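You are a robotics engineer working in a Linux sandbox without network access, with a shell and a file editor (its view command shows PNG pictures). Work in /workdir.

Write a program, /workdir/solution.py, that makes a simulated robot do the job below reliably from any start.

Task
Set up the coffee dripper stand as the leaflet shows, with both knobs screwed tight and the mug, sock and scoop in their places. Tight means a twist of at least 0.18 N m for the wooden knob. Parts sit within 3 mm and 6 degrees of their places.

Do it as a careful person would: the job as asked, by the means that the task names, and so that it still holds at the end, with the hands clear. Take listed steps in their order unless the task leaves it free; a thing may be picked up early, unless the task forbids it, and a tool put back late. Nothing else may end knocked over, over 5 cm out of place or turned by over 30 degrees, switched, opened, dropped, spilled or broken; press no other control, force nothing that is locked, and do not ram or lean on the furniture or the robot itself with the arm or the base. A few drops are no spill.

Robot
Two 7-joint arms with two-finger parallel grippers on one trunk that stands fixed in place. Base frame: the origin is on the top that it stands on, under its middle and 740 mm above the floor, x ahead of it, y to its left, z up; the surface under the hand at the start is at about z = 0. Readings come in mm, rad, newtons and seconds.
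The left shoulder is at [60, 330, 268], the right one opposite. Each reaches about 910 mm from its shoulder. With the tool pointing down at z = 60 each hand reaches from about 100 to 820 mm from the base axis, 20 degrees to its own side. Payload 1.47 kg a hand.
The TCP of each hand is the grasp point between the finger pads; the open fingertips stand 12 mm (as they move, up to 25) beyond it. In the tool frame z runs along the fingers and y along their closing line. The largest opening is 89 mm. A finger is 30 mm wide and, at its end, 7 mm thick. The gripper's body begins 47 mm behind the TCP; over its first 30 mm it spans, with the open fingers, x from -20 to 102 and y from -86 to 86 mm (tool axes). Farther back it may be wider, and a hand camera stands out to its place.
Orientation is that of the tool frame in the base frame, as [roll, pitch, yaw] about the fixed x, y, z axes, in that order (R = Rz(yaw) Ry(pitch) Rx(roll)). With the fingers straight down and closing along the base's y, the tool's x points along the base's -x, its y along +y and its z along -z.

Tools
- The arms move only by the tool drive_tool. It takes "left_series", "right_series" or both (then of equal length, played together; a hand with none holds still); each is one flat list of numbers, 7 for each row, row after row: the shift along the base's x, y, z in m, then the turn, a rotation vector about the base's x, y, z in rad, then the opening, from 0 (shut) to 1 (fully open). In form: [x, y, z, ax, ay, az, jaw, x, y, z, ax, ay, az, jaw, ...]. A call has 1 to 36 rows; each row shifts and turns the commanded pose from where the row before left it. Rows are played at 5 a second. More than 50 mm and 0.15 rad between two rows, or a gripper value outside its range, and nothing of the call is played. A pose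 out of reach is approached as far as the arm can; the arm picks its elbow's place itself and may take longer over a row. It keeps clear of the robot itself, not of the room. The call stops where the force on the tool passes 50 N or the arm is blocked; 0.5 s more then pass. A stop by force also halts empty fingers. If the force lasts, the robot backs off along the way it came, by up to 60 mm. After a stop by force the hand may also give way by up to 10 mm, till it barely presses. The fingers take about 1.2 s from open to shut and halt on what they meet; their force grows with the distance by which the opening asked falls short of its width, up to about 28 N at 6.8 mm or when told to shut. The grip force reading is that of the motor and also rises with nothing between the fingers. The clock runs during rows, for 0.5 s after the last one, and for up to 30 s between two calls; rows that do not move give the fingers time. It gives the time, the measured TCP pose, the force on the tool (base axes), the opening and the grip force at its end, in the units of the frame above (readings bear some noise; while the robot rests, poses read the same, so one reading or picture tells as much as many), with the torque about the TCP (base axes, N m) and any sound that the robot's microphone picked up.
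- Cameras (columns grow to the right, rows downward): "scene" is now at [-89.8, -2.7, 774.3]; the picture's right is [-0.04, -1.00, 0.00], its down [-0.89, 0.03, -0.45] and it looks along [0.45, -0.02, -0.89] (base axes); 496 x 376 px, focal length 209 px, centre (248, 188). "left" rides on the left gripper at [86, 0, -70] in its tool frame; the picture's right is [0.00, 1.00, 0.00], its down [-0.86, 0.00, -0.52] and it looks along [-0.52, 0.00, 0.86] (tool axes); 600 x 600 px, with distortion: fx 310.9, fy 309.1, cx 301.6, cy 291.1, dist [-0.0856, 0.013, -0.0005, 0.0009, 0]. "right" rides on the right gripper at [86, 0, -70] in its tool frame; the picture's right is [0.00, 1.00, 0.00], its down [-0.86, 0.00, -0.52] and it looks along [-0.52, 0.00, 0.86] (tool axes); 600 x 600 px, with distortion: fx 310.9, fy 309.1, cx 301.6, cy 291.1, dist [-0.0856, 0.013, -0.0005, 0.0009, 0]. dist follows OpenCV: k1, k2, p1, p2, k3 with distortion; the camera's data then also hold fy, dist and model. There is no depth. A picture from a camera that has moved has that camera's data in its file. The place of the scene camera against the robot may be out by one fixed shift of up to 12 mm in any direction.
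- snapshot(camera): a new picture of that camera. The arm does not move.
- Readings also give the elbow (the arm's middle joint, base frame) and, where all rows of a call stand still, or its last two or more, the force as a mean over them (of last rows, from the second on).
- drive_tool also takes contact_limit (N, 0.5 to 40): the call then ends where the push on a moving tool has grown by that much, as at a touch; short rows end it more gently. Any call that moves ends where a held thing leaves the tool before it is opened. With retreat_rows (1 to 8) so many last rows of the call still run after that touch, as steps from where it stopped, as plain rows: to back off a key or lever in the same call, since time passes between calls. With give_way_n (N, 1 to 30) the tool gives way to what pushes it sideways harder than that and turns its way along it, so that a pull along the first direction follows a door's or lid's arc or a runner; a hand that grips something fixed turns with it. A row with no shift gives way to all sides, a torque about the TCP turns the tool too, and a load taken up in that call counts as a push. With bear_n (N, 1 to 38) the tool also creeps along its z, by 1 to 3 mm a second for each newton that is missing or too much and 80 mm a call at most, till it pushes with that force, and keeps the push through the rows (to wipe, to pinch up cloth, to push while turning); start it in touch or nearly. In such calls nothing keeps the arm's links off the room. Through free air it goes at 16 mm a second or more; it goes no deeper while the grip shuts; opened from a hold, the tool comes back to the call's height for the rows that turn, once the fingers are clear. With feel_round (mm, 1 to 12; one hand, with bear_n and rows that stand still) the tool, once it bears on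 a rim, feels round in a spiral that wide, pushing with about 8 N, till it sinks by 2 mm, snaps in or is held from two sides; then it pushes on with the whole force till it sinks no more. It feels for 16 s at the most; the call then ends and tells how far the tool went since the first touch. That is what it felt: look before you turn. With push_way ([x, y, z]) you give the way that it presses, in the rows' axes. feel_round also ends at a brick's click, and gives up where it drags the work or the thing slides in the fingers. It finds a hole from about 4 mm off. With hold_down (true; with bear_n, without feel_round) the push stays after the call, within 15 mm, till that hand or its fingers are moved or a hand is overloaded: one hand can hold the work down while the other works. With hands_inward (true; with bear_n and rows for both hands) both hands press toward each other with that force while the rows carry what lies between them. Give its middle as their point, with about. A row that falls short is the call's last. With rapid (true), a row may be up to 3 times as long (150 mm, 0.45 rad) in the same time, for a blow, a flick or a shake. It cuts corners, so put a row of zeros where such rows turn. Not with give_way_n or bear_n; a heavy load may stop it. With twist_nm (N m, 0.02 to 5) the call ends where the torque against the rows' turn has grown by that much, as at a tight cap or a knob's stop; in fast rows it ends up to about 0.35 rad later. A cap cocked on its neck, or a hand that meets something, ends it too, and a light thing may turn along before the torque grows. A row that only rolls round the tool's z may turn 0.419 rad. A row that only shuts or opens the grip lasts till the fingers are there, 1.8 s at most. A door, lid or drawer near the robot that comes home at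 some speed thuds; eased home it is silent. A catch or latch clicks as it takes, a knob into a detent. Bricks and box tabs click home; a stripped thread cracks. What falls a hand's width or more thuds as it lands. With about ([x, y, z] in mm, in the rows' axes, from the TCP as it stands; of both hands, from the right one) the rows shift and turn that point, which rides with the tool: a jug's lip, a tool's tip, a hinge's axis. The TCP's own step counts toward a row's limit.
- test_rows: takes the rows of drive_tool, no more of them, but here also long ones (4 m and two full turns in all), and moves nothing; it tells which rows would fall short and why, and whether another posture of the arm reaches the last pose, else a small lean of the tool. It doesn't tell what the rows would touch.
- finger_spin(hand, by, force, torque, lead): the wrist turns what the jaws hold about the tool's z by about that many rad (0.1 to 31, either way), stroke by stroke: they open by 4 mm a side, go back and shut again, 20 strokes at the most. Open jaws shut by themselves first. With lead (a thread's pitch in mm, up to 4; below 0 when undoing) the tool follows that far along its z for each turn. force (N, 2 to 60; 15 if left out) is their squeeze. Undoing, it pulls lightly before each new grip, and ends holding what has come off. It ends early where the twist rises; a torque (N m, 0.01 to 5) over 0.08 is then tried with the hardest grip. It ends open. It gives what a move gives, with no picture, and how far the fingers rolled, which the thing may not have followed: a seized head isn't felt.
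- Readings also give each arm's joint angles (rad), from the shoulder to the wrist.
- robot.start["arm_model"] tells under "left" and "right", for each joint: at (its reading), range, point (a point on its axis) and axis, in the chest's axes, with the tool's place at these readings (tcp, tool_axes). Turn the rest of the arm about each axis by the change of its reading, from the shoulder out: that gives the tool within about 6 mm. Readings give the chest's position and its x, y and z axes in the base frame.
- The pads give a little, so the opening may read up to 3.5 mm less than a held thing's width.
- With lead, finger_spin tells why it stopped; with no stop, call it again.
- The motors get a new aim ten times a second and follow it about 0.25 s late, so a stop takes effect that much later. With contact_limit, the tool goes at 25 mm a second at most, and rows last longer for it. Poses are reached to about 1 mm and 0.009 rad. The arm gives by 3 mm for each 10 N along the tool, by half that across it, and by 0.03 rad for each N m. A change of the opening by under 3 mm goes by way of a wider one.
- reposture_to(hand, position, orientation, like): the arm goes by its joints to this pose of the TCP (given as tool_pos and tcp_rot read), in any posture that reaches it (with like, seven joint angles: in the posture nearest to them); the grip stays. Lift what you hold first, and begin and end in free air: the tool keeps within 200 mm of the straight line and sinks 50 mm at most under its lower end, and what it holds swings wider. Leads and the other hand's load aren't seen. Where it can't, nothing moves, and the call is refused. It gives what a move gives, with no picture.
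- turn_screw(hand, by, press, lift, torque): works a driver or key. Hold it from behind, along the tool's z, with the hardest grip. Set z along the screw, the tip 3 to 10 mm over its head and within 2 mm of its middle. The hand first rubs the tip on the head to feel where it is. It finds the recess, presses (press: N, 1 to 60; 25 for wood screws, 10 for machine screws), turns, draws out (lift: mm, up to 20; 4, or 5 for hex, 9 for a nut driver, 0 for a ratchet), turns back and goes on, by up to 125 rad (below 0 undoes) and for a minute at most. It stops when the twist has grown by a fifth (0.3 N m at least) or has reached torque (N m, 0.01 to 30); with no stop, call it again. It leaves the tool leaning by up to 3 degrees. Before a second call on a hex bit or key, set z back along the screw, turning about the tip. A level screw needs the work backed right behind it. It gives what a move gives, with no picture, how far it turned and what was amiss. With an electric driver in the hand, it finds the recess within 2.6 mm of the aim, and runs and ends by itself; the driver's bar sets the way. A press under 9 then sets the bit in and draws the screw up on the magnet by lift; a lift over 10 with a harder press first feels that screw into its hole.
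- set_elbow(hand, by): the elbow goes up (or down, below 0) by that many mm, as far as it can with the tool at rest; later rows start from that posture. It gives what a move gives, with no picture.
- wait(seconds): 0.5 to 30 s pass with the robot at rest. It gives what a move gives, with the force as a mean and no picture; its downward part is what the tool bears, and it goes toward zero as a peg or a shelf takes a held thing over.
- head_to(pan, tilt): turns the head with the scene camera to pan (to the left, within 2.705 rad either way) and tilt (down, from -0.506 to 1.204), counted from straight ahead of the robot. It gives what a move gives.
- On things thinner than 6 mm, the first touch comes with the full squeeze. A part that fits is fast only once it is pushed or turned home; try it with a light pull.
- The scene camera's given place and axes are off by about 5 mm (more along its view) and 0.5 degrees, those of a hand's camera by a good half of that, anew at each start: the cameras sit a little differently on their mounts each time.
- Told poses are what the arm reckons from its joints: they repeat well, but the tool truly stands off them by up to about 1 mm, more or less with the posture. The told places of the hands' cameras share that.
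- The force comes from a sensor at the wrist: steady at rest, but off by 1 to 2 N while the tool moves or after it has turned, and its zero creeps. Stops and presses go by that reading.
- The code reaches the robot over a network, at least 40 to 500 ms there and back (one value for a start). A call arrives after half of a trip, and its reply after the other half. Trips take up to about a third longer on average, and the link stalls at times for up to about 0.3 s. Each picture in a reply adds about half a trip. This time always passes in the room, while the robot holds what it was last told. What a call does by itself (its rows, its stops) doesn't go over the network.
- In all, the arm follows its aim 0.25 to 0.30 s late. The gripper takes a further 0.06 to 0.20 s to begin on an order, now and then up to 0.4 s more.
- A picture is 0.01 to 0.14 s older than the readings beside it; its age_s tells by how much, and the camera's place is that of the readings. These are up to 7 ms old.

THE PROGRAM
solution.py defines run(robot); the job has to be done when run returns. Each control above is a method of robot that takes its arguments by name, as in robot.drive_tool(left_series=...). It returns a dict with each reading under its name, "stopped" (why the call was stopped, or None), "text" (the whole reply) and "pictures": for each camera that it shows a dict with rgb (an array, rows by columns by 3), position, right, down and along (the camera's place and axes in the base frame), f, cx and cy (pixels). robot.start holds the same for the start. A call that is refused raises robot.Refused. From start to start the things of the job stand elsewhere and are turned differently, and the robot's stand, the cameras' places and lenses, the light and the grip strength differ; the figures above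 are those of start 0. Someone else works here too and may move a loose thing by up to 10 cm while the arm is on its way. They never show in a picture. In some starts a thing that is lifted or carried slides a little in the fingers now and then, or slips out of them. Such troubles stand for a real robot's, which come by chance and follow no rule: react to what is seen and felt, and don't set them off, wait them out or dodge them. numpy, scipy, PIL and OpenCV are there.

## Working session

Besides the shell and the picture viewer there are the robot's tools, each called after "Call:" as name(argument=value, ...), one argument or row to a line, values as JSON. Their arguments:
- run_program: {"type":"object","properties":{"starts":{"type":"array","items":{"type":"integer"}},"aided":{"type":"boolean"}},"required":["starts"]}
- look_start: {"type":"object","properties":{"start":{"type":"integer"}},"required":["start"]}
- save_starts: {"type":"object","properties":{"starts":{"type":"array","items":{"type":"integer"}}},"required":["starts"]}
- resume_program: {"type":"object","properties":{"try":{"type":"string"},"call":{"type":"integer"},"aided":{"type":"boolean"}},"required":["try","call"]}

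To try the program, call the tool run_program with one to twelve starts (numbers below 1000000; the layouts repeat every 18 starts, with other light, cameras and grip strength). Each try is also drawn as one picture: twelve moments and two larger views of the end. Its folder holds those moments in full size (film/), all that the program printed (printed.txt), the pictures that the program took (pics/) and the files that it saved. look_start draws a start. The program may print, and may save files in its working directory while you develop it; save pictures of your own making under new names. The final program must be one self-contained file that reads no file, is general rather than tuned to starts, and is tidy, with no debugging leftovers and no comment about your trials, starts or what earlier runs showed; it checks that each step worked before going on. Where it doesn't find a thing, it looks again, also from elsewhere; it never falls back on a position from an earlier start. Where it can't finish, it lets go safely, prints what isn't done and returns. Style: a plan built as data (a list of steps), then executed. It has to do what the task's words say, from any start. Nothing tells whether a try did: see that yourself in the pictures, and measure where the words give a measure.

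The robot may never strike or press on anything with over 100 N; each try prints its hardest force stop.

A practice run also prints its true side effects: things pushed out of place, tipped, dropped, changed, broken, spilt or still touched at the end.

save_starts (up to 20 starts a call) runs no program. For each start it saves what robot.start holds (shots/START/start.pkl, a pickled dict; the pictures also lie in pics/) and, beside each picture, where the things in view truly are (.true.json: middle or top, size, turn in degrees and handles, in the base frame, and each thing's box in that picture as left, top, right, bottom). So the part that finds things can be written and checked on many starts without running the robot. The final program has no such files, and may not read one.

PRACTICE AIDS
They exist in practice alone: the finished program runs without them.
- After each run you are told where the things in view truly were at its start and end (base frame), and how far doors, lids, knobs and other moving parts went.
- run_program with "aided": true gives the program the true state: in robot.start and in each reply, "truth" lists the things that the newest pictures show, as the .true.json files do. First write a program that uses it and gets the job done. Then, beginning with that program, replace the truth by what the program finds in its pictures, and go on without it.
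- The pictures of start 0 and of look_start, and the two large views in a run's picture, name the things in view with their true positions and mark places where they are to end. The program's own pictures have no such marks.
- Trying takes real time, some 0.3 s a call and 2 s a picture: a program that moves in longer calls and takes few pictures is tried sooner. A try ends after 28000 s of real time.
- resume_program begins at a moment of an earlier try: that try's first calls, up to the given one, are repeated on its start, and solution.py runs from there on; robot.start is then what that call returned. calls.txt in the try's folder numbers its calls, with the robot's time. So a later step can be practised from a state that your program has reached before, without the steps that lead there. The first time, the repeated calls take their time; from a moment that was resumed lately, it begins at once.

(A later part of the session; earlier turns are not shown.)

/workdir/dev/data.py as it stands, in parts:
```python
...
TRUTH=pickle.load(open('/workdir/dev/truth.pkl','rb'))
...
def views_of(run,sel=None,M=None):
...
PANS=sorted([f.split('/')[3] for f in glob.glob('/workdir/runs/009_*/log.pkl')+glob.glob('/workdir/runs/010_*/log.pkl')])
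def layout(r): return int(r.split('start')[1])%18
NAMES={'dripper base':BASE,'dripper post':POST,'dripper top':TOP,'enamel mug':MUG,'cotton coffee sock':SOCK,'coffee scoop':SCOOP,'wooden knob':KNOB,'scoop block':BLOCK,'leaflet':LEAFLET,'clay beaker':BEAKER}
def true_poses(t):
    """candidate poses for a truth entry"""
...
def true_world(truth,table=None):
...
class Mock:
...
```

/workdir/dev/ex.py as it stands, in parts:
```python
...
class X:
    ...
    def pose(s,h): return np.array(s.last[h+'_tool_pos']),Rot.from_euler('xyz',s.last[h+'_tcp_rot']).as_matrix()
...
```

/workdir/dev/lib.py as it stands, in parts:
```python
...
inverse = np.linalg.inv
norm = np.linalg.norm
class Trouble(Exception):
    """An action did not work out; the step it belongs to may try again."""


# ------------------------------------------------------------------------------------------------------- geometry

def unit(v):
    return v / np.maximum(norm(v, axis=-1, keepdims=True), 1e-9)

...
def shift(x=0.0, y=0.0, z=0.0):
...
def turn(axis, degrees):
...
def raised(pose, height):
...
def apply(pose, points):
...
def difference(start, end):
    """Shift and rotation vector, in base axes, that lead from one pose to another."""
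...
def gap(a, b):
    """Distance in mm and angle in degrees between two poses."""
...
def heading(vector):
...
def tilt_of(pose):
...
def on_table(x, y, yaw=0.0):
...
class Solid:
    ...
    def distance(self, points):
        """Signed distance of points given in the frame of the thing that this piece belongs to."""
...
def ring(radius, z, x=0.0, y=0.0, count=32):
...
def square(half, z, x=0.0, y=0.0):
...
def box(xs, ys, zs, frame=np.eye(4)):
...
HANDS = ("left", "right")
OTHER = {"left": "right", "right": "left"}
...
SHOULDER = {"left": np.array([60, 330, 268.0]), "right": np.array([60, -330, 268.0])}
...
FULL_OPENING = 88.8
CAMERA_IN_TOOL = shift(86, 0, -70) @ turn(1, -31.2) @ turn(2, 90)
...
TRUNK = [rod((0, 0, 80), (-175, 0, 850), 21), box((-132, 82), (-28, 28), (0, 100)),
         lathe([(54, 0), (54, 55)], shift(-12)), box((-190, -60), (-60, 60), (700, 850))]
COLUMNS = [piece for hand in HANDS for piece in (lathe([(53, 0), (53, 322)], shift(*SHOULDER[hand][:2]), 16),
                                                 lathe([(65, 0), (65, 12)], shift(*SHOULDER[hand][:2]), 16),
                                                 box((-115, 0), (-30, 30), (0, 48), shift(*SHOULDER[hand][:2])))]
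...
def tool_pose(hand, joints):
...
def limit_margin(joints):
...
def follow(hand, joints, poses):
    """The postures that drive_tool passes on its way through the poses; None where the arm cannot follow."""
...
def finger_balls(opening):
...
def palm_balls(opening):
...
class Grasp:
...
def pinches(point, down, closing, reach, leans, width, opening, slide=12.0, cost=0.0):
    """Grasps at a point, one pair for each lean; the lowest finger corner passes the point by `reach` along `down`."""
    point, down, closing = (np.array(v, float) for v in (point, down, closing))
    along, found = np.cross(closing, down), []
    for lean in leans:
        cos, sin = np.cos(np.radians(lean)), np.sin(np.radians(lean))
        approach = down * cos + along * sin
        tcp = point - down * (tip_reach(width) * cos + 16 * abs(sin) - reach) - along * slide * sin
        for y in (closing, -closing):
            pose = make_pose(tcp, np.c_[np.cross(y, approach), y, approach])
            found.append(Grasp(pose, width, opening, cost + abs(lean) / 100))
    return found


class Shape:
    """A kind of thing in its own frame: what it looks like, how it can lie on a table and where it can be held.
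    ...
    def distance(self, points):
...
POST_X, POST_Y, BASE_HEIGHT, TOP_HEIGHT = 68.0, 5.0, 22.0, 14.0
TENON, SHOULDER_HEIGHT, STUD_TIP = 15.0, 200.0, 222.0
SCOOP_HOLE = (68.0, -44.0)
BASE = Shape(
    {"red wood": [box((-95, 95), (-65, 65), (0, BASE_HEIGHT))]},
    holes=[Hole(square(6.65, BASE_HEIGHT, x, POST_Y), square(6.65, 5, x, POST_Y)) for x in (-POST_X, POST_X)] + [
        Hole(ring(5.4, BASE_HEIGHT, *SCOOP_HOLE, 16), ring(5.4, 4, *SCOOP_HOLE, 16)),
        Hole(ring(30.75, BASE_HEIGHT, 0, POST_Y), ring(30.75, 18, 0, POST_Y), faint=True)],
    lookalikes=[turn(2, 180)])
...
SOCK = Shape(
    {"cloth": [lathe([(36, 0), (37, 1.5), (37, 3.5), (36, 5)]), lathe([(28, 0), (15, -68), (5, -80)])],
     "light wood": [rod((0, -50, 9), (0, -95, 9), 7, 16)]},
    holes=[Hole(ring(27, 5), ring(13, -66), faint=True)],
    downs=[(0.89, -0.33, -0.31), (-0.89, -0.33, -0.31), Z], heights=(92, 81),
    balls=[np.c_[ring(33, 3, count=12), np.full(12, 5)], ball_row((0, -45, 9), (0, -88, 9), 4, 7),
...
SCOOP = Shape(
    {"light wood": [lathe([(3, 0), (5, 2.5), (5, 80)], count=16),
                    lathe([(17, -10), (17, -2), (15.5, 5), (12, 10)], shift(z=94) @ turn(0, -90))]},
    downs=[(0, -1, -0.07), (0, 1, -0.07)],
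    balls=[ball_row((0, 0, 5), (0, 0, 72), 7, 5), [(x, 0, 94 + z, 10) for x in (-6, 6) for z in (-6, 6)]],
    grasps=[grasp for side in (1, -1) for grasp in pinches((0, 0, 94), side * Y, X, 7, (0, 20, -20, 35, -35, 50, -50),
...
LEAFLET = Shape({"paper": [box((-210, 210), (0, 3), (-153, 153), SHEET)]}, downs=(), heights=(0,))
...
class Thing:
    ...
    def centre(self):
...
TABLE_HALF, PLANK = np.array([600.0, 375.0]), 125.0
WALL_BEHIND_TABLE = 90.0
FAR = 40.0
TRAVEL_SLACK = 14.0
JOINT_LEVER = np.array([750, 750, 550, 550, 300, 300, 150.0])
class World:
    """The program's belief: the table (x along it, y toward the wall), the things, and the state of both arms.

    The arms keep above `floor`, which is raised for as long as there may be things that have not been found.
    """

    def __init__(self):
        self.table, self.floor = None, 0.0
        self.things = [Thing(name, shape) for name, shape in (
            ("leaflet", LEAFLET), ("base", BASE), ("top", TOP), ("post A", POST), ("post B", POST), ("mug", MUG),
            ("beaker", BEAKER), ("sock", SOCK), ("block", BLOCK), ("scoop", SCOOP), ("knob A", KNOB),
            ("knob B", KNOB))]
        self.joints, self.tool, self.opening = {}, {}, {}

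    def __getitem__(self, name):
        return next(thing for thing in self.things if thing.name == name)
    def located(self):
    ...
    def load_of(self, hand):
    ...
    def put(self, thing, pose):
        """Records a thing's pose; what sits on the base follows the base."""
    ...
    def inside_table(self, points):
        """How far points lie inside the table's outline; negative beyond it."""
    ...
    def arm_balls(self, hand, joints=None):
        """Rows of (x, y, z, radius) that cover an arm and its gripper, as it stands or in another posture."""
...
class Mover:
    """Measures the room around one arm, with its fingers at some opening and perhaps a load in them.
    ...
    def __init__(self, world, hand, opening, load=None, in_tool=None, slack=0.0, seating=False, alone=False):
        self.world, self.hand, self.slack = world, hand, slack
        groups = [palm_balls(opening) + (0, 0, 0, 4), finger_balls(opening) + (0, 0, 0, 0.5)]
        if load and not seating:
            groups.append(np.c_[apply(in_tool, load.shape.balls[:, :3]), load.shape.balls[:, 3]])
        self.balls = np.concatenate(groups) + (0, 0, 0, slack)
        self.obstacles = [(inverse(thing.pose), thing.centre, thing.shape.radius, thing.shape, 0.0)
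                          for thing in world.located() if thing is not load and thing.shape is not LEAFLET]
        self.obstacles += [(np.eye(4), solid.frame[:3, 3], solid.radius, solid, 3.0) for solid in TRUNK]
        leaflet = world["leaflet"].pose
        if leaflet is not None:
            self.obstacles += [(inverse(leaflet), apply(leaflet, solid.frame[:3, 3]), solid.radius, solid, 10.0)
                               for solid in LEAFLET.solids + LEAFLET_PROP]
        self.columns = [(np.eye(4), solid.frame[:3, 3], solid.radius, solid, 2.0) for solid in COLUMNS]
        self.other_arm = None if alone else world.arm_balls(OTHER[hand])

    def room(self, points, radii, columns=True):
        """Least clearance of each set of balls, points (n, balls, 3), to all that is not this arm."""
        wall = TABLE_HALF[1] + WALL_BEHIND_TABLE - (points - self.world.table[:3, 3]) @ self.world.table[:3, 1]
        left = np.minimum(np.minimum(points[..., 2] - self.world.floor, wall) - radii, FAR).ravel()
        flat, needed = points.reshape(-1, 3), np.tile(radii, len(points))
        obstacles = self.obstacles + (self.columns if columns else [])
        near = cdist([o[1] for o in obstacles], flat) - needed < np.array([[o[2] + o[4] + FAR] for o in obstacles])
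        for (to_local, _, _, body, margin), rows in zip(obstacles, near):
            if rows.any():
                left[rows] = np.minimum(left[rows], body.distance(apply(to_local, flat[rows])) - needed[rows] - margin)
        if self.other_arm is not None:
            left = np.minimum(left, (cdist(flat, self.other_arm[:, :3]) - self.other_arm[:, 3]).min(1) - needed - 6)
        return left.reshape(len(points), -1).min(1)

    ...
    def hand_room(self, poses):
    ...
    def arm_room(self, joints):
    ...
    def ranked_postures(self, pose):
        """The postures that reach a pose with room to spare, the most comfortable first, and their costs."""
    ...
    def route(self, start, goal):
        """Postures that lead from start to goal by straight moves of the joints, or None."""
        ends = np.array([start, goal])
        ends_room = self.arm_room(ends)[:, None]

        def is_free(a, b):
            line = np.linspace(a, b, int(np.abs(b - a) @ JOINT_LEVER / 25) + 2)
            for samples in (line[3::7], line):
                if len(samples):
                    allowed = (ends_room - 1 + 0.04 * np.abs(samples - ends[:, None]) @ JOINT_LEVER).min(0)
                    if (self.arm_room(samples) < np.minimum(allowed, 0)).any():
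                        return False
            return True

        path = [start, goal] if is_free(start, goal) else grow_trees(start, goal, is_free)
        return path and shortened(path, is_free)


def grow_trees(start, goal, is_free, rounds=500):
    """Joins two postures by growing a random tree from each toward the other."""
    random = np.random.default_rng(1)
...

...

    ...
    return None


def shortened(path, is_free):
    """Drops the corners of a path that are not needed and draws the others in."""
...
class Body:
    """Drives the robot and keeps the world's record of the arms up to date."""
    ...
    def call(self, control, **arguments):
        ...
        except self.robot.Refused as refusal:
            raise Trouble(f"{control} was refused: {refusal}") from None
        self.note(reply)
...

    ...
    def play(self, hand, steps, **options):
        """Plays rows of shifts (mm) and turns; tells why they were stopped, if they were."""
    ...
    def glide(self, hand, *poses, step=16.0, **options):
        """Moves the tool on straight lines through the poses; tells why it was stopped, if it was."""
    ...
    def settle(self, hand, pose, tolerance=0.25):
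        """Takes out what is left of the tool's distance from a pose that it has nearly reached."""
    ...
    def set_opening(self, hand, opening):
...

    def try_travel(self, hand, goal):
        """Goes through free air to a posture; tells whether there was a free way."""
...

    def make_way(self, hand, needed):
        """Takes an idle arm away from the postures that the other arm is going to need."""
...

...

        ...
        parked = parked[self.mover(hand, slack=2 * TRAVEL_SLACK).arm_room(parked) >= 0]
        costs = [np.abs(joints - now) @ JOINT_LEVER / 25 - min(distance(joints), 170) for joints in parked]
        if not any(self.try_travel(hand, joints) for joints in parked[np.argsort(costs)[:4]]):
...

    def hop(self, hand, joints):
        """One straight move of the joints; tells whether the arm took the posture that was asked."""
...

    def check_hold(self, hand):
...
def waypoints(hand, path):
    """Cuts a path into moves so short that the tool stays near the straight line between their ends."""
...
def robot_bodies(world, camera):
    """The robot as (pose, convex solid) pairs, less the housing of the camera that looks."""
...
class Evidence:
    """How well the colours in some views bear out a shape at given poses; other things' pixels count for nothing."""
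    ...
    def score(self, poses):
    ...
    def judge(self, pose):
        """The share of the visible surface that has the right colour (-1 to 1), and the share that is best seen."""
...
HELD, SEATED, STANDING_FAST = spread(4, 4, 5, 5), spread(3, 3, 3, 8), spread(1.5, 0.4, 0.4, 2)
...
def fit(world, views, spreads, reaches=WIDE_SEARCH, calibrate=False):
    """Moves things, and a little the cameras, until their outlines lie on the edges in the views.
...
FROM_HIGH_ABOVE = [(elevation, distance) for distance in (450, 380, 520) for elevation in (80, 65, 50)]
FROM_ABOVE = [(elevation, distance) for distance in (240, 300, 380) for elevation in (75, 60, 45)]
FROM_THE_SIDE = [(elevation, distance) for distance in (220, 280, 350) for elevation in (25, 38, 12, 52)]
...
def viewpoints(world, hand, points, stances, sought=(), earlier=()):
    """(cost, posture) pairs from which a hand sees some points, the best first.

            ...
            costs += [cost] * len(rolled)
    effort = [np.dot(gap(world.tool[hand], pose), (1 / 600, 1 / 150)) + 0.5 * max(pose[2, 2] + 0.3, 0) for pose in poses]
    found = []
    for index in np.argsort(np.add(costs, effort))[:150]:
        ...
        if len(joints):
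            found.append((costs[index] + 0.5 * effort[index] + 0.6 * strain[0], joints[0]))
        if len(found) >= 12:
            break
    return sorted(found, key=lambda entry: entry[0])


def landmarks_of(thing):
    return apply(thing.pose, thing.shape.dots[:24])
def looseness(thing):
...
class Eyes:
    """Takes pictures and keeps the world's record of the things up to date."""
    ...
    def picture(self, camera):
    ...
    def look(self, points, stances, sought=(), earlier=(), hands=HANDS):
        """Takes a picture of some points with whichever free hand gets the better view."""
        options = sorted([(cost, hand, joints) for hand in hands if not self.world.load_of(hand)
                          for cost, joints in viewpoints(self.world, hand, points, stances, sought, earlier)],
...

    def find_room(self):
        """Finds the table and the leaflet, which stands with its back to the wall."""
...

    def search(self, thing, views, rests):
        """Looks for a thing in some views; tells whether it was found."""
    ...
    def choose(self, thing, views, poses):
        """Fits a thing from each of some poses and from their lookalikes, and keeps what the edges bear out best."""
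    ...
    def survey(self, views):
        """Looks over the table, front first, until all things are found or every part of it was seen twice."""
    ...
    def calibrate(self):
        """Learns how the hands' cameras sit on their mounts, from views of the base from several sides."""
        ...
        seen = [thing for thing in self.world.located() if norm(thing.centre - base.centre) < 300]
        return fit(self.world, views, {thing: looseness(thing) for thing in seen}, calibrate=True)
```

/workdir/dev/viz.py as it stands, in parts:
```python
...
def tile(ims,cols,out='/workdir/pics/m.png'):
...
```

```bash
cd /workdir; python3 - <<'E'
f='src/40_world.py'; s=open(f).read()
s=s.replace('''        self.joints, self.tool, self.opening = {}, {}, {}
''','''        self.joints, self.tool, self.opening = {}, {}, {}
        self.booked = {hand: [] for hand in HANDS}
''')
s=s.replace('''    The arms keep above `floor`, which is raised for as long as there may be things that have not been found.
''','''    The arms keep above `floor`, which is raised for as long as there may be things that have not been found. `booked`
    lists postures that an arm is about to take, and that the other arm has to leave free.
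''')
s=s.replace("thing.shape.radius, thing.shape, 0.0)","thing.shape.radius, thing.shape, 2.0)")
s=s.replace('''        self.other_arm = None if alone else world.arm_balls(OTHER[hand])
''','''        self.other_arm = None if alone else np.concatenate(
            [world.arm_balls(OTHER[hand], joints) for joints in [None, *world.booked[OTHER[hand]]]])
''')
s=s.replace('''        left = np.minimum(np.minimum(points[..., 2] - self.world.floor, wall) - radii, FAR).ravel()
''','''        left = np.min([points[..., 2] - self.world.floor, CEILING - points[..., 2], wall], axis=0)
        left = np.minimum(left - radii, FAR).ravel()
''')
s=s.replace("WALL_BEHIND_TABLE = 90.0","WALL_BEHIND_TABLE, CEILING = 90.0, 900.0")
s=s.replace('''        path = [start, goal] if is_free(start, goal) else grow_trees(start, goal, is_free)
        return path and shortened(path, is_free)
''','''        if is_free(start, goal):
            return [start, goal]
        for height in (70, 150):
            lifts = [follow(self.hand, end, [raised(tool_pose(self.hand, end), height)]) for end in ends]
            path = [start, *(lift[-1] for lift in lifts if lift is not None), goal]
            if all(map(is_free, path, path[1:])):
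                return shortened(path, is_free)
        path = grow_trees(start, goal, is_free)
        return path and shortened(path, is_free)


def length(path):
    """The effort of a path of postures; a move across the table comes to about 1."""
    return (np.abs(np.diff(path, axis=0)) @ JOINT_LEVER).sum() / 2500
''')
s=s.replace("rounds=500","rounds=300")
open(f,'w').write(s)

f='src/20_arm.py'; s=open(f).read()
s=s.replace("box((-190, -60), (-60, 60), (700, 850))","box((-230, -40), (-90, 90), (680, 900))")
open(f,'w').write(s)

f='src/50_body.py'; s=open(f).read()
old=s[s.index("    def try_travel(self, hand, goal):"):s.index("    def make_way(")]
new='''    def route(self, hand, goal):
        return self.mover(hand, slack=TRAVEL_SLACK).route(self.world.joints[hand], goal)

    def travel(self, options):
        """Goes through free air to the cheapest of some (cost, hand, posture), the way counted in; gives the hand."""
        options = [[cost + length([self.world.joints[hand], goal]), cost, hand, goal, None] for cost, hand, goal in options]
        for _ in range(12):
            if not options:
                break
            options.sort(key=lambda option: option[0])
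            _, cost, hand, goal, path = options.pop(0)
            if path is None:
                path = self.route(hand, goal)
                options += [[cost + length(path), cost, hand, goal, path]] if path else []
            elif self.follow_path(hand, path):
                return hand
            else:
                options = [option[:4] + [None] for option in options]
        ready = [option for option in options if option[4]]
        if ready and self.follow_path(ready[0][2], ready[0][4]):
            return ready[0][2]
        raise Trouble("there is no free way for the arm")

    def follow_path(self, hand, path):
        """Follows a path of postures, finding a new one where the arm strays from it; tells whether it arrived."""
        goal = path[-1]
        for _ in range(3):
            try:
                if all(self.hop(hand, joints) or joints is goal for joints in waypoints(hand, path)):
                    return True
            except Refusal:
                return False
            path = self.route(hand, goal)
            if path is None:
                break
        return False

'''
s=s.replace(old,new)
old=s[s.index("        costs = [np.abs(joints - now)"):s.index("    def hop(")]
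new='''        self.travel([(-min(distance(joints), 170) / 80, hand, joints) for joints in parked])

'''
s=s.replace(old,new)
s=s.replace('''raise Trouble(f"{control} was refused''','''raise Refusal(f"{control} was refused''')
open(f,'w').write(s)
f='src/10_geometry.py'; s=open(f).read()
s=s.replace('''may try again."""
''','''may try again."""


class Refusal(Trouble):
    """The robot did not accept a call, and nothing moved."""
''')
open(f,'w').write(s)

f='src/66_eyes.py'; s=open(f).read()
old=s[s.index("        options = sorted([(cost, hand, joints)"):s.index("    def find_room")]
new='''        return self.picture(self.body.travel([option for hand in hands if not self.world.load_of(hand)
                                              for option in viewpoints(self.world, hand, points, stances, sought, earlier)]))

'''
s=s.replace(old,new)
s=s.replace('''"""(cost, posture) pairs from which a hand sees some points, the best first.''','''"""A few (cost, hand, posture) from which a hand sees some points.''')
s=s.replace('''            found.append((costs[index] + 0.5 * effort[index] + 0.6 * strain[0], joints[0]))''','''            found.append((costs[index] + 0.6 * strain[0], hand, joints[0]))''')
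s=s.replace('''    return sorted(found, key=lambda entry: entry[0])


def landmarks''','''    return found


def landmarks''')
s=s.replace('''    effort = [np.dot(gap(world.tool[hand], pose), (1 / 600, 1 / 150)) + 0.5 * max(pose[2, 2] + 0.3, 0) for pose in poses]
''','''    effort = [np.dot(gap(world.tool[hand], pose), (1 / 900, 1 / 200)) + 0.5 * max(pose[2, 2] + 0.3, 0)
              + 0.4 * max(unit(SHOULDER[hand] - pose[:3, 3]) @ pose[:3, 2], 0) for pose in poses]
''')
s=s.replace('''        return fit(self.world, views, {thing: looseness(thing) for thing in seen}, calibrate=True)
''','''        fit(self.world, views, {thing: looseness(thing) for thing in seen}, calibrate=True)

    def find_again(self, thing, views=()):
        """Looks for a thing that is not where it was: in the views at hand, round its last place, then everywhere."""
        riders = [part for part in self.world.things if part.seat is not None] if thing.shape is BASE else []
        around, views = np.r_[thing.centre[:2], 0] + ring(130, 0, count=8), list(views)
        for part in [thing, *riders]:
            part.pose = None
        thing.seat = None
        for _ in range(3):
            if views and self.search(thing, views, thing.shape.rests + thing.shape.starts[len(thing.shape.rests):]):
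                return
            views.append(self.look(around, FROM_HIGH_ABOVE, earlier=views))
        self.survey(views)
        if thing.pose is None:
            raise Trouble(f"the {thing.name} is nowhere to be seen")

    def confirm(self, thing, views):
        """Measures a thing in fresh views, and finds it and its neighbours again if they have been moved."""
        before = thing.pose
        neighbours = [other for other in self.world.located() if other is not thing and other.seat is None
                      and not other.holder and other.shape is not LEAFLET and norm(other.centre - thing.centre) < 220]
        missing = [other for other in neighbours if self.is_gone(other, views)]
        if not self.choose(thing, views, [before]):
            self.world.put(thing, before)
            missing.insert(0, thing)
        for other in missing:
            self.find_again(other, views)
        return not missing

    def is_gone(self, thing, views):
        share, seen = Evidence(self.world, views, thing).judge(thing.pose)
        return seen > 0.6 and share < -0.1

    def inspect(self, thing, hands=HANDS):
        """Takes a close look at a thing, wherever it is by now."""
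        for _ in range(3):
            if thing.pose is None:
                self.survey([])
            if thing.pose is None:
                break
            if self.confirm(thing, [self.look(landmarks_of(thing), FROM_ABOVE, [thing], hands=hands)]):
                return
        raise Trouble(f"the {thing.name} cannot be made out")

    def measure_load(self, thing, landmarks, point):
        """Measures a held thing against the things that it is to meet at a point, from two sides and from its own hand."""
        world, hand = self.world, thing.holder
        points = np.r_[point + ring(14, 2, count=6), sorted(apply(thing.pose, thing.shape.dots[:60]),
                                                            key=lambda dot: norm(dot - point))[:12:2]]
        views = [self.picture(hand)]
        for _ in range(2):
            views.append(self.look(points, FROM_THE_SIDE, [thing], views[1:], [OTHER[hand]]))
        spreads = {thing: HELD, **{landmark: STANDING_FAST for landmark in landmarks}}
        before = {part: part.pose for part in spreads}
        support = fit(world, views, spreads)
        print("   support", {part.name: (round(float(a), 2), int(b)) for part, (a, b) in support.items()})
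        return views
''')
open(f,'w').write(s)
E
cat > src/70_planner.py <<'E'


# ------------------------------------------------------------------------------------- choosing how to carry a thing

APPROACH = 55.0
LIFTS = (25.0, 45.0, 70.0, 100.0, 130.0, 170.0)
LEG_COST, USUAL_STRAIN = 3.0, 1.0


@dataclass(eq=False)
class Place:
    """A pose in which a thing can be left, and how far it has to rise from there to be free of everything."""
    pose: np.ndarray
    on_base: bool = False
    final: bool = False
    lift: float = None


@dataclass
class Stance:
    """An arm's postures at a place: drawn back along its fingers, at the grasp, and with the thing lifted."""
    strain: float
    backed: np.ndarray
    gripping: np.ndarray
    lifted: np.ndarray


@dataclass
class Leg:
    """One carry of a thing, by one hand in one grasp."""
    hand: str
    grasp: Grasp
    start: Place
    end: Place


class Planner:
    """Finds the fewest and easiest carries that bring a thing to one of its goals, by way of other places if need be."""

    def __init__(self, world, thing, avoided=()):
        self.world, self.thing, self.movers = world, thing, {}
        self.grasps = [grasp for grasp in thing.shape.grasps if self.suits(grasp)]
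        if thing.holder:
            opening = world.opening[thing.holder]
            self.grasps.insert(0, Grasp(inverse(thing.in_tool), opening, min(opening + 16, FULL_OPENING), 0.0))
        self.keys = list(itertools.product(HANDS, self.grasps))
        self.key_costs = np.array([LEG_COST + grasp.cost + 1.5 * sum(hand == h and grasp is g for h, g in avoided)
                                   for hand, grasp in self.keys])

    def suits(self, grasp):
        """Whether the open hand gets round the thing itself."""
        balls = np.r_[finger_balls(grasp.opening), palm_balls(grasp.opening)]
        points = np.array([apply(grasp.pose @ shift(z=-back), balls[:, :3]) for back in (0, 12, 24)])
        return (self.thing.shape.distance(points) - balls[:, 3]).min() > 1

    def mover(self, hand, opening):
        if (hand, opening) not in self.movers:
            self.movers[hand, opening] = Mover(self.world, hand, opening, self.thing, seating=True, alone=True)
        return self.movers[hand, opening]

    def free_lift(self, pose):
        balls = self.thing.shape.balls
        room = self.mover("left", 0).room(np.array([apply(raised(pose, lift), balls[:, :3]) for lift in LIFTS]), balls[:, 3])
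        return next((lift for lift, left in zip(LIFTS, room) if left > 8), LIFTS[1])

    def guesses(self, place):
        """What each key may cost at a place, judged by the hand alone."""
        place.lift = self.free_lift(place.pose)
        tools, openings = np.array([place.pose @ grasp.pose for grasp in self.grasps]), np.array([g.opening for g in self.grasps])
        cost = np.zeros(len(tools))
        for opening in set(openings):
            rows, mover = openings == opening, self.mover("left", opening)
            room = np.min([mover.hand_room(poses) for poses in (
                tools[rows], tools[rows] @ shift(z=-APPROACH / 2), tools[rows] @ shift(z=-APPROACH),
                raised(tools[rows], place.lift / 2), raised(tools[rows], place.lift))], axis=0)
            cost[rows] = np.where(room >= 0, USUAL_STRAIN, np.inf)
        reach = np.array([norm(tools[:, :3, 3] - 247 * tools[:, :3, 2] - SHOULDER[hand], axis=1) for hand in HANDS])
        return (cost + np.where((reach > 120) & (reach < 715), ((reach - 470) / 300) ** 2, np.inf)).ravel()

    def stance(self, hand, grasp, place):
        tool, mover = place.pose @ grasp.pose, self.mover(hand, grasp.opening)
        candidates, strains = mover.ranked_postures(tool)
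        for joints, strain in list(zip(candidates, strains))[:24:6]:
            ways = [follow(hand, joints, [end]) for end in (tool @ shift(z=-APPROACH), raised(tool, place.lift))]
            if all(way is not None and mover.arm_room(way).min() >= 0 for way in ways):
                ends = np.array([ways[0][-1], ways[1][-1]])
                cramped = np.maximum(12 - mover.arm_room(ends), 0).sum() / 12 + 4 * max(0.3 - limit_margin(ends).min(), 0)
                return Stance(strain + cramped, ends[0], joints, ends[1])
        return None

    def first_leg(self, places):
        """The first carry of the best way from where the thing is to a final one of the places, or None."""
        places = [Place(self.thing.pose), *places]
        costs, checked = np.array([self.guesses(place) for place in places]), set()
        if self.thing.holder:
            costs[0] = [0 if hand == self.thing.holder and grasp is self.grasps[0] else np.inf for hand, grasp in self.keys]
            checked = {(0, key) for key in range(len(self.keys))}
        for _ in range(600):
            legs = cheapest_legs(costs, self.key_costs, [place.final for place in places])
            if legs is None:
                break
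            unchecked = [(row, key) for start, key, end in legs for row in (end, start) if (row, key) not in checked]
            if not unchecked:
                start, key, end = legs[0]
                return Leg(*self.keys[key], places[start], places[end])
            row, key = unchecked[0]
            stance = self.stance(*self.keys[key], places[row])
            costs[row, key] = stance.strain if stance else np.inf
            checked.add((row, key))
        return None

    def resting_places(self, count=3):
        """Ways to put the thing down on a few free spots of the table."""
        world, shape = self.world, self.thing.shape
        spots = np.array([(x, y, 30.0) for x in range(-100, 700, 30) for y in range(-450, 600, 30)])
        spots = spots[world.inside_table(spots) > shape.radius + 30]
        solids = [(thing.pose, thing.shape) for thing in world.located() if thing is not self.thing]
        solids += [(np.eye(4), solid) for solid in TRUNK + COLUMNS]
        room = np.min([solid.distance(apply(inverse(pose), spots)) for pose, solid in solids], axis=0) - shape.radius
        awkward = np.max([np.abs(norm(spots - SHOULDER[hand], axis=1) - 560) for hand in HANDS], axis=0)
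        merit, places = np.where(room > 12, np.minimum(room, 90) - awkward / 4, -np.inf), []
        for _ in range(count):
            if np.isfinite(merit.max()):
                spot = spots[merit.argmax()]
                merit[norm(spots - spot, axis=1) < 130] = -np.inf
                places += [Place(on_table(*spot[:2], yaw) @ shift(*-apply(rest, shape.centre)[:2]) @ rest)
                           for rest in shape.rests for yaw in range(0, 360, 45)]
        return places


def cheapest_legs(costs, key_costs, finals, most=3):
    """The cheapest list of (start row, key, end row) from row 0 to a final row; costs has a column for each key."""
    totals = np.r_[0.0, np.full(len(costs) - 1, np.inf)]
    ways, best = [[] for _ in costs], (np.inf, None)
    for _ in range(most):
        picked = totals[:, None] + costs
        starts, placed = picked.argmin(0), picked.min(0) + key_costs + costs
        totals, keys = placed.min(1), placed.argmin(1)
        totals[0] = np.inf
        ways = [ways[starts[key]] + [(starts[key], key, row)] for row, key in enumerate(keys)]
        best = min([best] + [(totals[row], ways[row]) for row in np.flatnonzero(finals)], key=lambda entry: entry[0])
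    return best[1]
E
cat > src/80_work.py <<'E'


# ---------------------------------------------------------------------------------------------------------- the job

@dataclass
class Step:
    """One step of the leaflet: a part, its seat in the base's frame, and how deep it goes into or over its support."""
    title: str
    part: str
    seat: np.ndarray
    depth: float
    supports: tuple = ()
    press: float = 0.0
    twist: float = 0.0


POST_FOOT = BASE_HEIGHT - TENON
TOP_LEVEL = POST_FOOT + SHOULDER_HEIGHT + TOP_HEIGHT
STUD_LEFT = STUD_TIP - SHOULDER_HEIGHT - TOP_HEIGHT
PLAN = [
    Step("mug into the recess", "mug", shift(0, POST_Y, 18) @ turn(2, 241), 4),
    Step("left post into its socket", "post A", shift(-POST_X, POST_Y, POST_FOOT), TENON, press=15),
    Step("right post into its socket", "post B", shift(POST_X, POST_Y, POST_FOOT), TENON, press=15),
    Step("top over the studs", "top", shift(0, POST_Y, TOP_LEVEL - TOP_HEIGHT), 22, ("post A", "post B")),
    Step("left knob screwed tight", "knob A", shift(-POST_X, POST_Y, TOP_LEVEL), STUD_LEFT, ("post A",), twist=0.25),
    Step("right knob screwed tight", "knob B", shift(POST_X, POST_Y, TOP_LEVEL), STUD_LEFT, ("post B",), twist=0.25),
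    Step("sock into the top", "sock", shift(0, POST_Y, TOP_LEVEL), 80, ("top",)),
    Step("scoop into its hole", "scoop", shift(*SCOOP_HOLE, 4), 18),
]
SEATS = {step.part: step.seat for step in PLAN}


class Worker:
    """Carries out the steps."""

    def __init__(self, body, eyes):
        self.body, self.eyes, self.world = body, eyes, body.world
        self.avoided = []

    def goal(self, step):
        """Where the part belongs: its seat on the base, following its supports as they truly stand."""
        base = self.world["base"].pose
        if not step.supports:
            return base @ step.seat
        level = np.array([0, 0, TOP_LEVEL])
        due = np.array([SEATS[name][:3, 3] * (1, 1, 0) + level for name in step.supports])
        true = np.array([apply(self.world[name].seat @ inverse(SEATS[name]), point) for name, point in zip(step.supports, due)])
        return base @ shift(*(true - due).mean(0)[:2]) @ step.seat @ turn(2, heading(true[-1] - true[0]))

    def next_leg(self, step):
        thing, goal = self.world[step.part], self.goal(step)
        twins = [turn(2, yaw) for yaw in range(0, 360, 30)] if thing.shape.spins else thing.shape.twins
        places = [Place(goal @ twin, on_base=True, final=True) for twin in twins]
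        planner = Planner(self.world, thing, self.avoided)
        leg = planner.first_leg(places)
        if leg is None:
            if thing.shape is SCOOP:
                places += [Place(goal @ turn(2, yaw), on_base=True) for yaw in range(15, 360, 15)]
            leg = planner.first_leg(places + planner.resting_places())
        if leg is None:
            raise Trouble(f"no way was found to carry the {thing.name}")
        return leg

    def take_stance(self, thing, hand, grasp, place, posture):
        """Brings an arm to one of its postures at a place, with the other arm out of the way."""
        planner = Planner(self.world, thing)
        place.lift = planner.free_lift(place.pose)
        stance = planner.stance(hand, grasp, place)
        if stance is None:
            raise Trouble(f"the {hand} arm cannot work there with the {thing.name}")
        needed = [stance.backed, stance.gripping, stance.lifted]
        way = list(np.linspace(self.world.joints[hand], getattr(stance, posture), 5))
        self.body.make_way(OTHER[hand], needed + way[1:])
        self.body.travel([(0, hand, getattr(stance, posture))])
        self.world.booked[hand] = needed

    def pick(self, thing, leg):
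        body, hand, grasp = self.body, leg.hand, leg.grasp
        body.set_opening(hand, grasp.opening)
        self.take_stance(thing, hand, grasp, leg.start, "backed")
        self.world.booked[hand] = []
        if not self.eyes.confirm(thing, [self.eyes.picture(hand)]) or max(gap(thing.pose, leg.start.pose)) > 8:
            raise Trouble(f"the {thing.name} has moved")
        tool = thing.pose @ grasp.pose
        body.glide(hand, tool @ shift(z=-40))
        body.settle(hand, tool @ shift(z=-40), 0.5)
        if body.glide(hand, tool, contact_limit=4):
            body.glide(hand, self.world.tool[hand] @ shift(z=-1.5))
        if gap(self.world.tool[hand], tool)[0] < 4.5:
            body.set_opening(hand, 0)
        if abs(self.world.opening[hand] - grasp.width) > 4.5:
            self.avoided.append((hand, grasp))
            self.let_go(hand, grasp.opening)
            raise Trouble(f"the fingers did not close on the {thing.name} as they should")
        in_tool = inverse(self.world.tool[hand]) @ thing.pose
        thing.holder, thing.seat = hand, None
        thing.in_tool = shift(y=-apply(in_tool, grasp.pose[:3, 3])[1]) @ in_tool
        body.glide(hand, raised(self.world.tool[hand], leg.start.lift), step=10)
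        body.check_hold(hand)

    def let_go(self, hand, opening):
        load = self.world.load_of(hand)
        if load:
            load.holder = None
        self.body.set_opening(hand, opening)
        self.body.glide(hand, self.world.tool[hand] @ shift(z=-APPROACH), step=10)
        self.world.booked[hand] = []

    def place(self, step, leg):
        world, body, thing, hand = self.world, self.body, self.world[step.part], leg.hand
        twin = inverse(self.goal(step)) @ leg.end.pose
        self.take_stance(thing, hand, Grasp(inverse(thing.in_tool), leg.grasp.width, leg.grasp.opening, 0), leg.end, "lifted")
        landmarks = [world[name] for name in ("base", *step.supports)] if leg.end.on_base else []
        depth = step.depth if leg.end.on_base else 0
        meeting = apply(world[step.supports[0]].pose, (0, 0, STUD_TIP)) if step.twist and landmarks else (
            leg.end.pose[:3, 3] + Z * (0 if thing.shape is SOCK else depth))
        self.eyes.measure_load(thing, landmarks, meeting)
        goal = self.goal(step) @ twin if leg.end.on_base else leg.end.pose
        tool = goal @ inverse(thing.in_tool)
        print("   correction", (difference(world.tool[hand], raised(tool, leg.end.lift)) * (1, 1, 1, 57, 57, 57)).round(2))
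        body.glide(hand, raised(tool, leg.end.lift), raised(tool, depth + 4))
        body.settle(hand, raised(tool, depth + 4))
        stopped = body.glide(hand, raised(tool, -4), step=4, contact_limit=4)
        print("   touch", stopped, difference(tool, world.tool[hand])[:3].round(2), body.readings[hand + "_force"])
        if step.press and leg.end.final:
            body.play(hand, [np.zeros(6)] * 6, bear_n=step.press, push_way=[0, 0, -1])
            print("   pressed", difference(tool, world.tool[hand])[:3].round(2), body.readings["text"][-300:])
        if step.twist and leg.end.final:
            self.screw(hand, step)
        thing.holder = None
        thing.pose = goal @ (inverse(twin) if leg.end.final else np.eye(4))
        thing.seat = inverse(world["base"].pose) @ thing.pose if leg.end.on_base else None
        self.let_go(hand, leg.grasp.opening)

    def screw(self, hand, step):
        for _ in range(5):
            reply = self.body.call("finger_spin", hand=hand, by=20.0, force=15, torque=step.twist, lead=1.0)
            print("   spin", reply["stopped"], reply[hand + "_tool_pos"], reply[hand + "_joint angles"], reply["text"])
            self.body.jaw[hand] = None
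            if "twist" in reply["text"] or "torque" in (reply["stopped"] or ""):
                break

    def carry_out(self, step):
        thing = self.world[step.part]
        for _ in range(8):
            try:
                if not thing.holder:
                    self.eyes.inspect(thing)
                leg = self.next_leg(step)
                print("  leg", thing.name, leg.hand, "final" if leg.end.final else "via", self.body.readings["clock"])
                if not thing.holder:
                    self.pick(thing, leg)
                self.place(step, leg)
                if leg.end.final:
                    return True
            except Trouble as trouble:
                print(f"{step.title}: {trouble}")
                self.world.booked = {hand: [] for hand in HANDS}
        return False
E
python3 build.py; cat > dev/mock.py <<'E'
from data import *
import lib,time,sys
TAB=pickle.load(open('/workdir/dev/tables.pkl','rb'))
def setup(lay,run=None,verbose=False):
    r=run or [p for p in PANS if layout(p)==lay][0]; L=load(r)
    w=true_world(TRUTH[lay],TAB[r])
    EXTRA={12:{'leaflet':(-133,404,84)},14:{'leaflet':(-339,182,146)},15:{'leaflet':(-249,14,136),'block':(0,396,135),'knob B':(98,438,0)},5:{'beaker':(-12,-142,0)}}
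    for n,p in EXTRA.get(lay,{}).items(): w[n].pose=on_table(*p)
    s=w['sock']
    if tilt_of(s.pose)<10 and w['beaker'].pose is None and s.pose[2,3]>85: w['beaker'].pose=on_table(*s.pose[:2,3])
    if tilt_of(s.pose)>45:
        V=views_of(r,lambda i,l:i in(1,2,5,6)); ev=Evidence(w,V,s); t=[t for t in TRUTH[lay] if NAMES[t['name']] is SOCK][0]
        P=[raised(p,-apply(p,SOCK.corners)[:,2].min()) for p in true_poses(t)]; s.pose=P[np.argmax(ev.score(np.array(P)))]
    for t in w.located():
        if t.shape is not LEAFLET and not(t.shape is SOCK): t.pose=raised(t.pose,-apply(t.pose,t.shape.corners)[:,2].min())
    if w.table[:3,1]@w['leaflet'].pose[:3,1]<0: w.table=w.table@turn(2,180)
    m=Mock(L[0]['state'],verbose); body=Body(m,w); eyes=Eyes(body)
    class V:
        def __init__(s,h): s.eye=(w.tool[h]@CAMERA_IN_TOOL)[:3,3]; s.camera=h; m.pics.append((h,s.eye))
    m.pics=[]; eyes.picture=V; eyes.confirm=lambda t,v:True; eyes.choose=lambda *a:True
    lib.fit=lambda w,v,s,*a,**k:{t:(1,100) for t in s}
    wk=Worker(body,eyes); op=wk.pick
    def pick(t,leg):
        m.width[leg.hand]=leg.grasp.width
        try: op(t,leg)
        finally: pass
    wk.pick=pick; lg=wk.let_go
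    def let_go(h,o): m.width[h]=0; lg(h,o)
    wk.let_go=let_go; wk.screw=lambda *a:None
    return w,m,body,eyes,wk
if __name__=='__main__':
    import io,contextlib
    for lay in map(int,sys.argv[1:]):
        w,m,body,eyes,wk=setup(lay); t0=time.time(); out=[]
        missing=[t.name for t in w.things if t.pose is None]
        try: eyes.calibrate()
        except Trouble as e: out.append('CAL '+str(e))
        for st in PLAN:
            b=io.StringIO(); t=time.time(); n=len(m.hops)
            if w[st.part].pose is None: continue
            with contextlib.redirect_stdout(b): ok=wk.carry_out(st)
            ls=b.getvalue().split('\n'); legs=''.join(l.split()[-3][0] for l in ls if l.startswith('  leg')); tr=sorted({l.split(': ',1)[1] for l in ls if l.startswith(st.title)})
            out.append(f"{st.part}:{legs}/{len(m.hops)-n}h/{time.time()-t:.0f}s"+('' if ok else ' FAIL')+(str(tr) if tr else ''))
            if not ok and st.part not in('sock','scoop'): break
        print(lay,missing or '',' '.join(out),'| sim %.0f cpu %.0f'%(m.clock,time.time()-t0),flush=True)
E
cd dev; export OMP_NUM_THREADS=1 OPENBLAS_NUM_THREADS=1; timeout 500 python3 mock.py 0 11
```

```text
0  mug:llllllll/16h/20s FAIL['there is no free way for the arm'] | sim 66 cpu 24
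11  mug:l/13h/5s post A:l/13h/6s post B:l/13h/5s top:l/10h/4s knob A:l/12h/3s knob B:l/11h/5s sock:rrrrrrrr/3h/21s FAIL['there is no free way for the arm'] scoop:/9h/17s FAIL['no way was found to carry the scoop'] | sim 282 cpu 73/workdir/dev/lib.py:812: UserWarning: Gimbal lock detected. Setting third angle to zero since it is not possible to uniquely determine all angles.
  reply = getattr(self.robot, control)(**arguments)
```

```bash
cd /workdir/dev; cat >> data.py <<'E'
def draw(w,eye,at,size=520,f=520,extra=()):
    """painter's render of the belief"""
    eye=np.array(eye,float); z=unit(np.array(at,float)-eye); x=unit(np.cross(z,Z if abs(z[2])<.98 else X)); y=np.cross(z,x)
    def pr(P): d=P-eye; return np.c_[d@x,d@y]/np.maximum(d@z,1)[:,None]*f+size/2
    im=np.full((size,size,3),235,np.uint8); items=[]
    col={'red wood':(170,80,30),'light wood':(215,170,110),'brass':(220,200,0),'clay':(160,90,80),'cloth':(225,215,170),'blue':(40,80,200),'paper':(250,250,220)}
    cv2.fillPoly(im,[pr(apply(w.table,square(1,0)*np.r_[TABLE_HALF,0])).astype(np.int32)],(150,150,150))
    for t in w.located(): items+=[(apply(t.pose,s.corners),col[c]) for s,c in zip(t.shape.solids,t.shape.colours)]
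    for P,s in robot_bodies(w,'x'): items.append((apply(P,s.corners),(250,250,255) if np.allclose(P,np.eye(4)) else (70,70,80)))
    items+=list(extra)
    for P,c in sorted(items,key=lambda i:-norm(i[0].mean(0)-eye)):
        if ((P-eye)@z).min()<20: continue
        h=cv2.convexHull(pr(P).astype(np.int32)); cv2.fillPoly(im,[h],c); cv2.polylines(im,[h],True,(0,0,0),1)
    return im
E
cat > t.py <<'E'
from mock import *
import traceback,warnings; warnings.simplefilter('ignore')
ims=[]
for lay,upto in ((0,0),(11,6)):
    w,m,body,eyes,wk=setup(lay)
    for st in PLAN[:upto]: w[st.part].seat=st.seat; w[st.part].pose=w['base'].pose@st.seat
    st=PLAN[upto]; t=w[st.part]
    try:
        eyes.inspect(t); leg=wk.next_leg(st); wk.pick(t,leg); wk.place(st,leg)
    except Trouble: print(traceback.format_exc()[-900:])
    c=w['base'].centre
    ims+=[draw(w,c+(0,0,1300),c),draw(w,c+(900,-300,600),c)]
tile(ims,2)
E
python3 t.py
```

```text
   support {'mug': (1.0, 100), 'base': (1.0, 100)}
   correction [ 0.31  0.12 -0.33  0.05  0.02  0.01]
   touch None [-0. -0. -4.] [0, 0, 0]
   support {'sock': (1.0, 100), 'base': (1.0, 100), 'top': (1.0, 100)}
   correction [ 0.35  0.17  0.04 -0.01 -0.05 -0.03]
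   touch None [ 0. -0. -4.] [0, 0, 0]
```

View /workdir/pics/m.png

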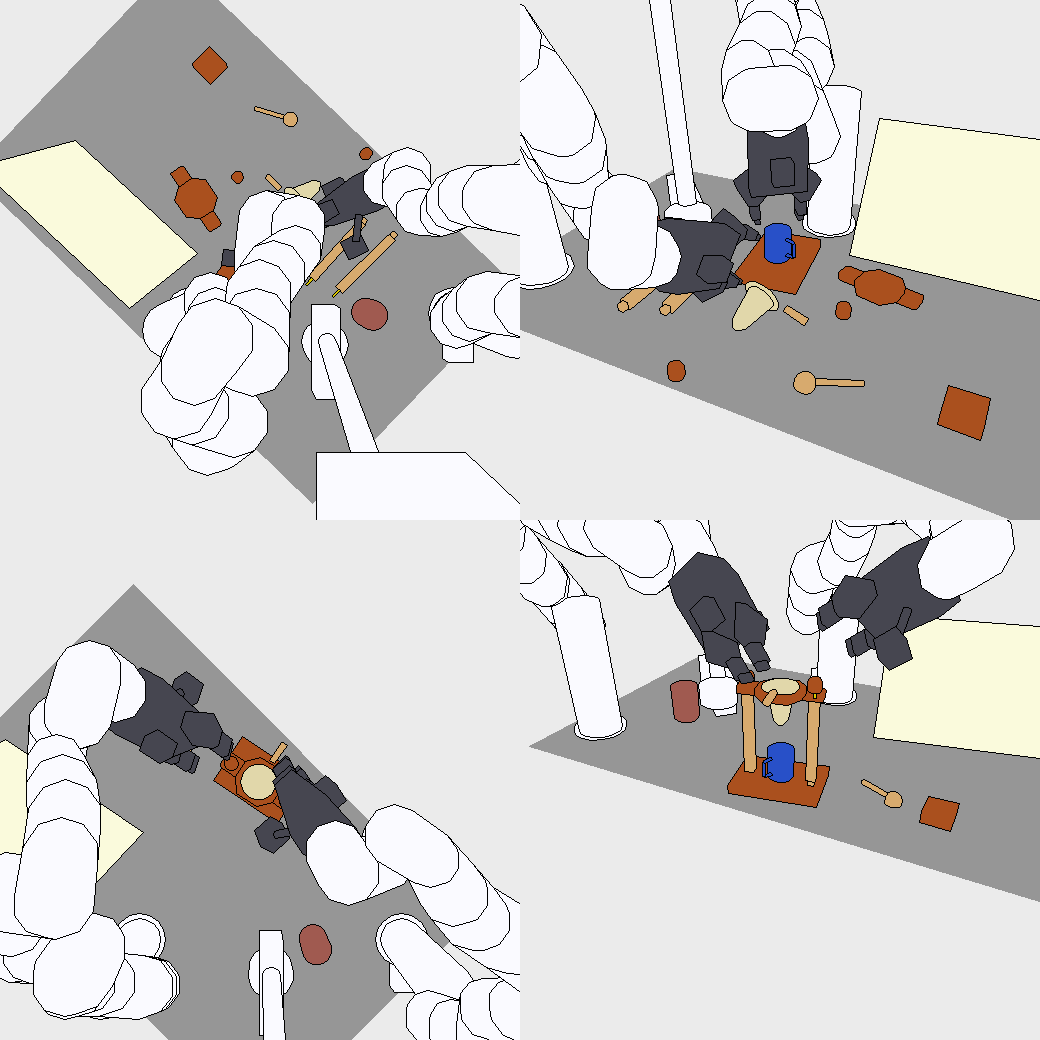

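```bash
cd /workdir/dev; python3 - <<'E'
s=open('mock.py').read()
s=s.replace("import lib,time,sys","import lib,time,sys,os,traceback,warnings; warnings.simplefilter('ignore')")
s=s.replace("    return w,m,body,eyes,wk","""    m.ims=[]
    if os.environ.get('DBG'):
        def init(self,*a):
            Exception.__init__(self,*a)
            if len(m.ims)<2:
                sys.stderr.write(str(a)+' '+' > '.join(f.name for f in traceback.extract_stack()[1:-1])+'\\n'); c=w['base'].centre; m.ims+=[draw(w,c+(0,0,1300),c,400,400),draw(w,c+(900,-300,600),c,400,400)]
                pickle.dump((w,m.q),open(f'/tmp/fail{lay}.pkl','wb'))
        Trouble.__init__=init
    return w,m,body,eyes,wk""")
s=s.replace("    import io,contextlib\n","    import io,contextlib; IM=[]\n").replace("flush=True)","flush=True); IM+=m.ims\n    if IM: tile(IM,4)")
open('mock.py','w').write(s)
E
export OMP_NUM_THREADS=1 OPENBLAS_NUM_THREADS=1; DBG=1 timeout 500 python3 mock.py 0 11
```

```text
0  mug:llllllll/16h/18s FAIL['there is no free way for the arm'] | sim 66 cpu 23
11  mug:l/13h/5s post A:l/13h/6s post B:l/13h/5s top:l/10h/4s knob A:l/12h/3s knob B:l/11h/5s sock:rrrrrrrr/3h/24s FAIL['there is no free way for the arm'] scoop:/9h/20s FAIL['no way was found to carry the scoop'] | sim 282 cpu 82('there is no free way for the arm',) carry_out > pick > pick > take_stance > travel
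('there is no free way for the arm',) carry_out > place > take_stance > make_way > travel
```

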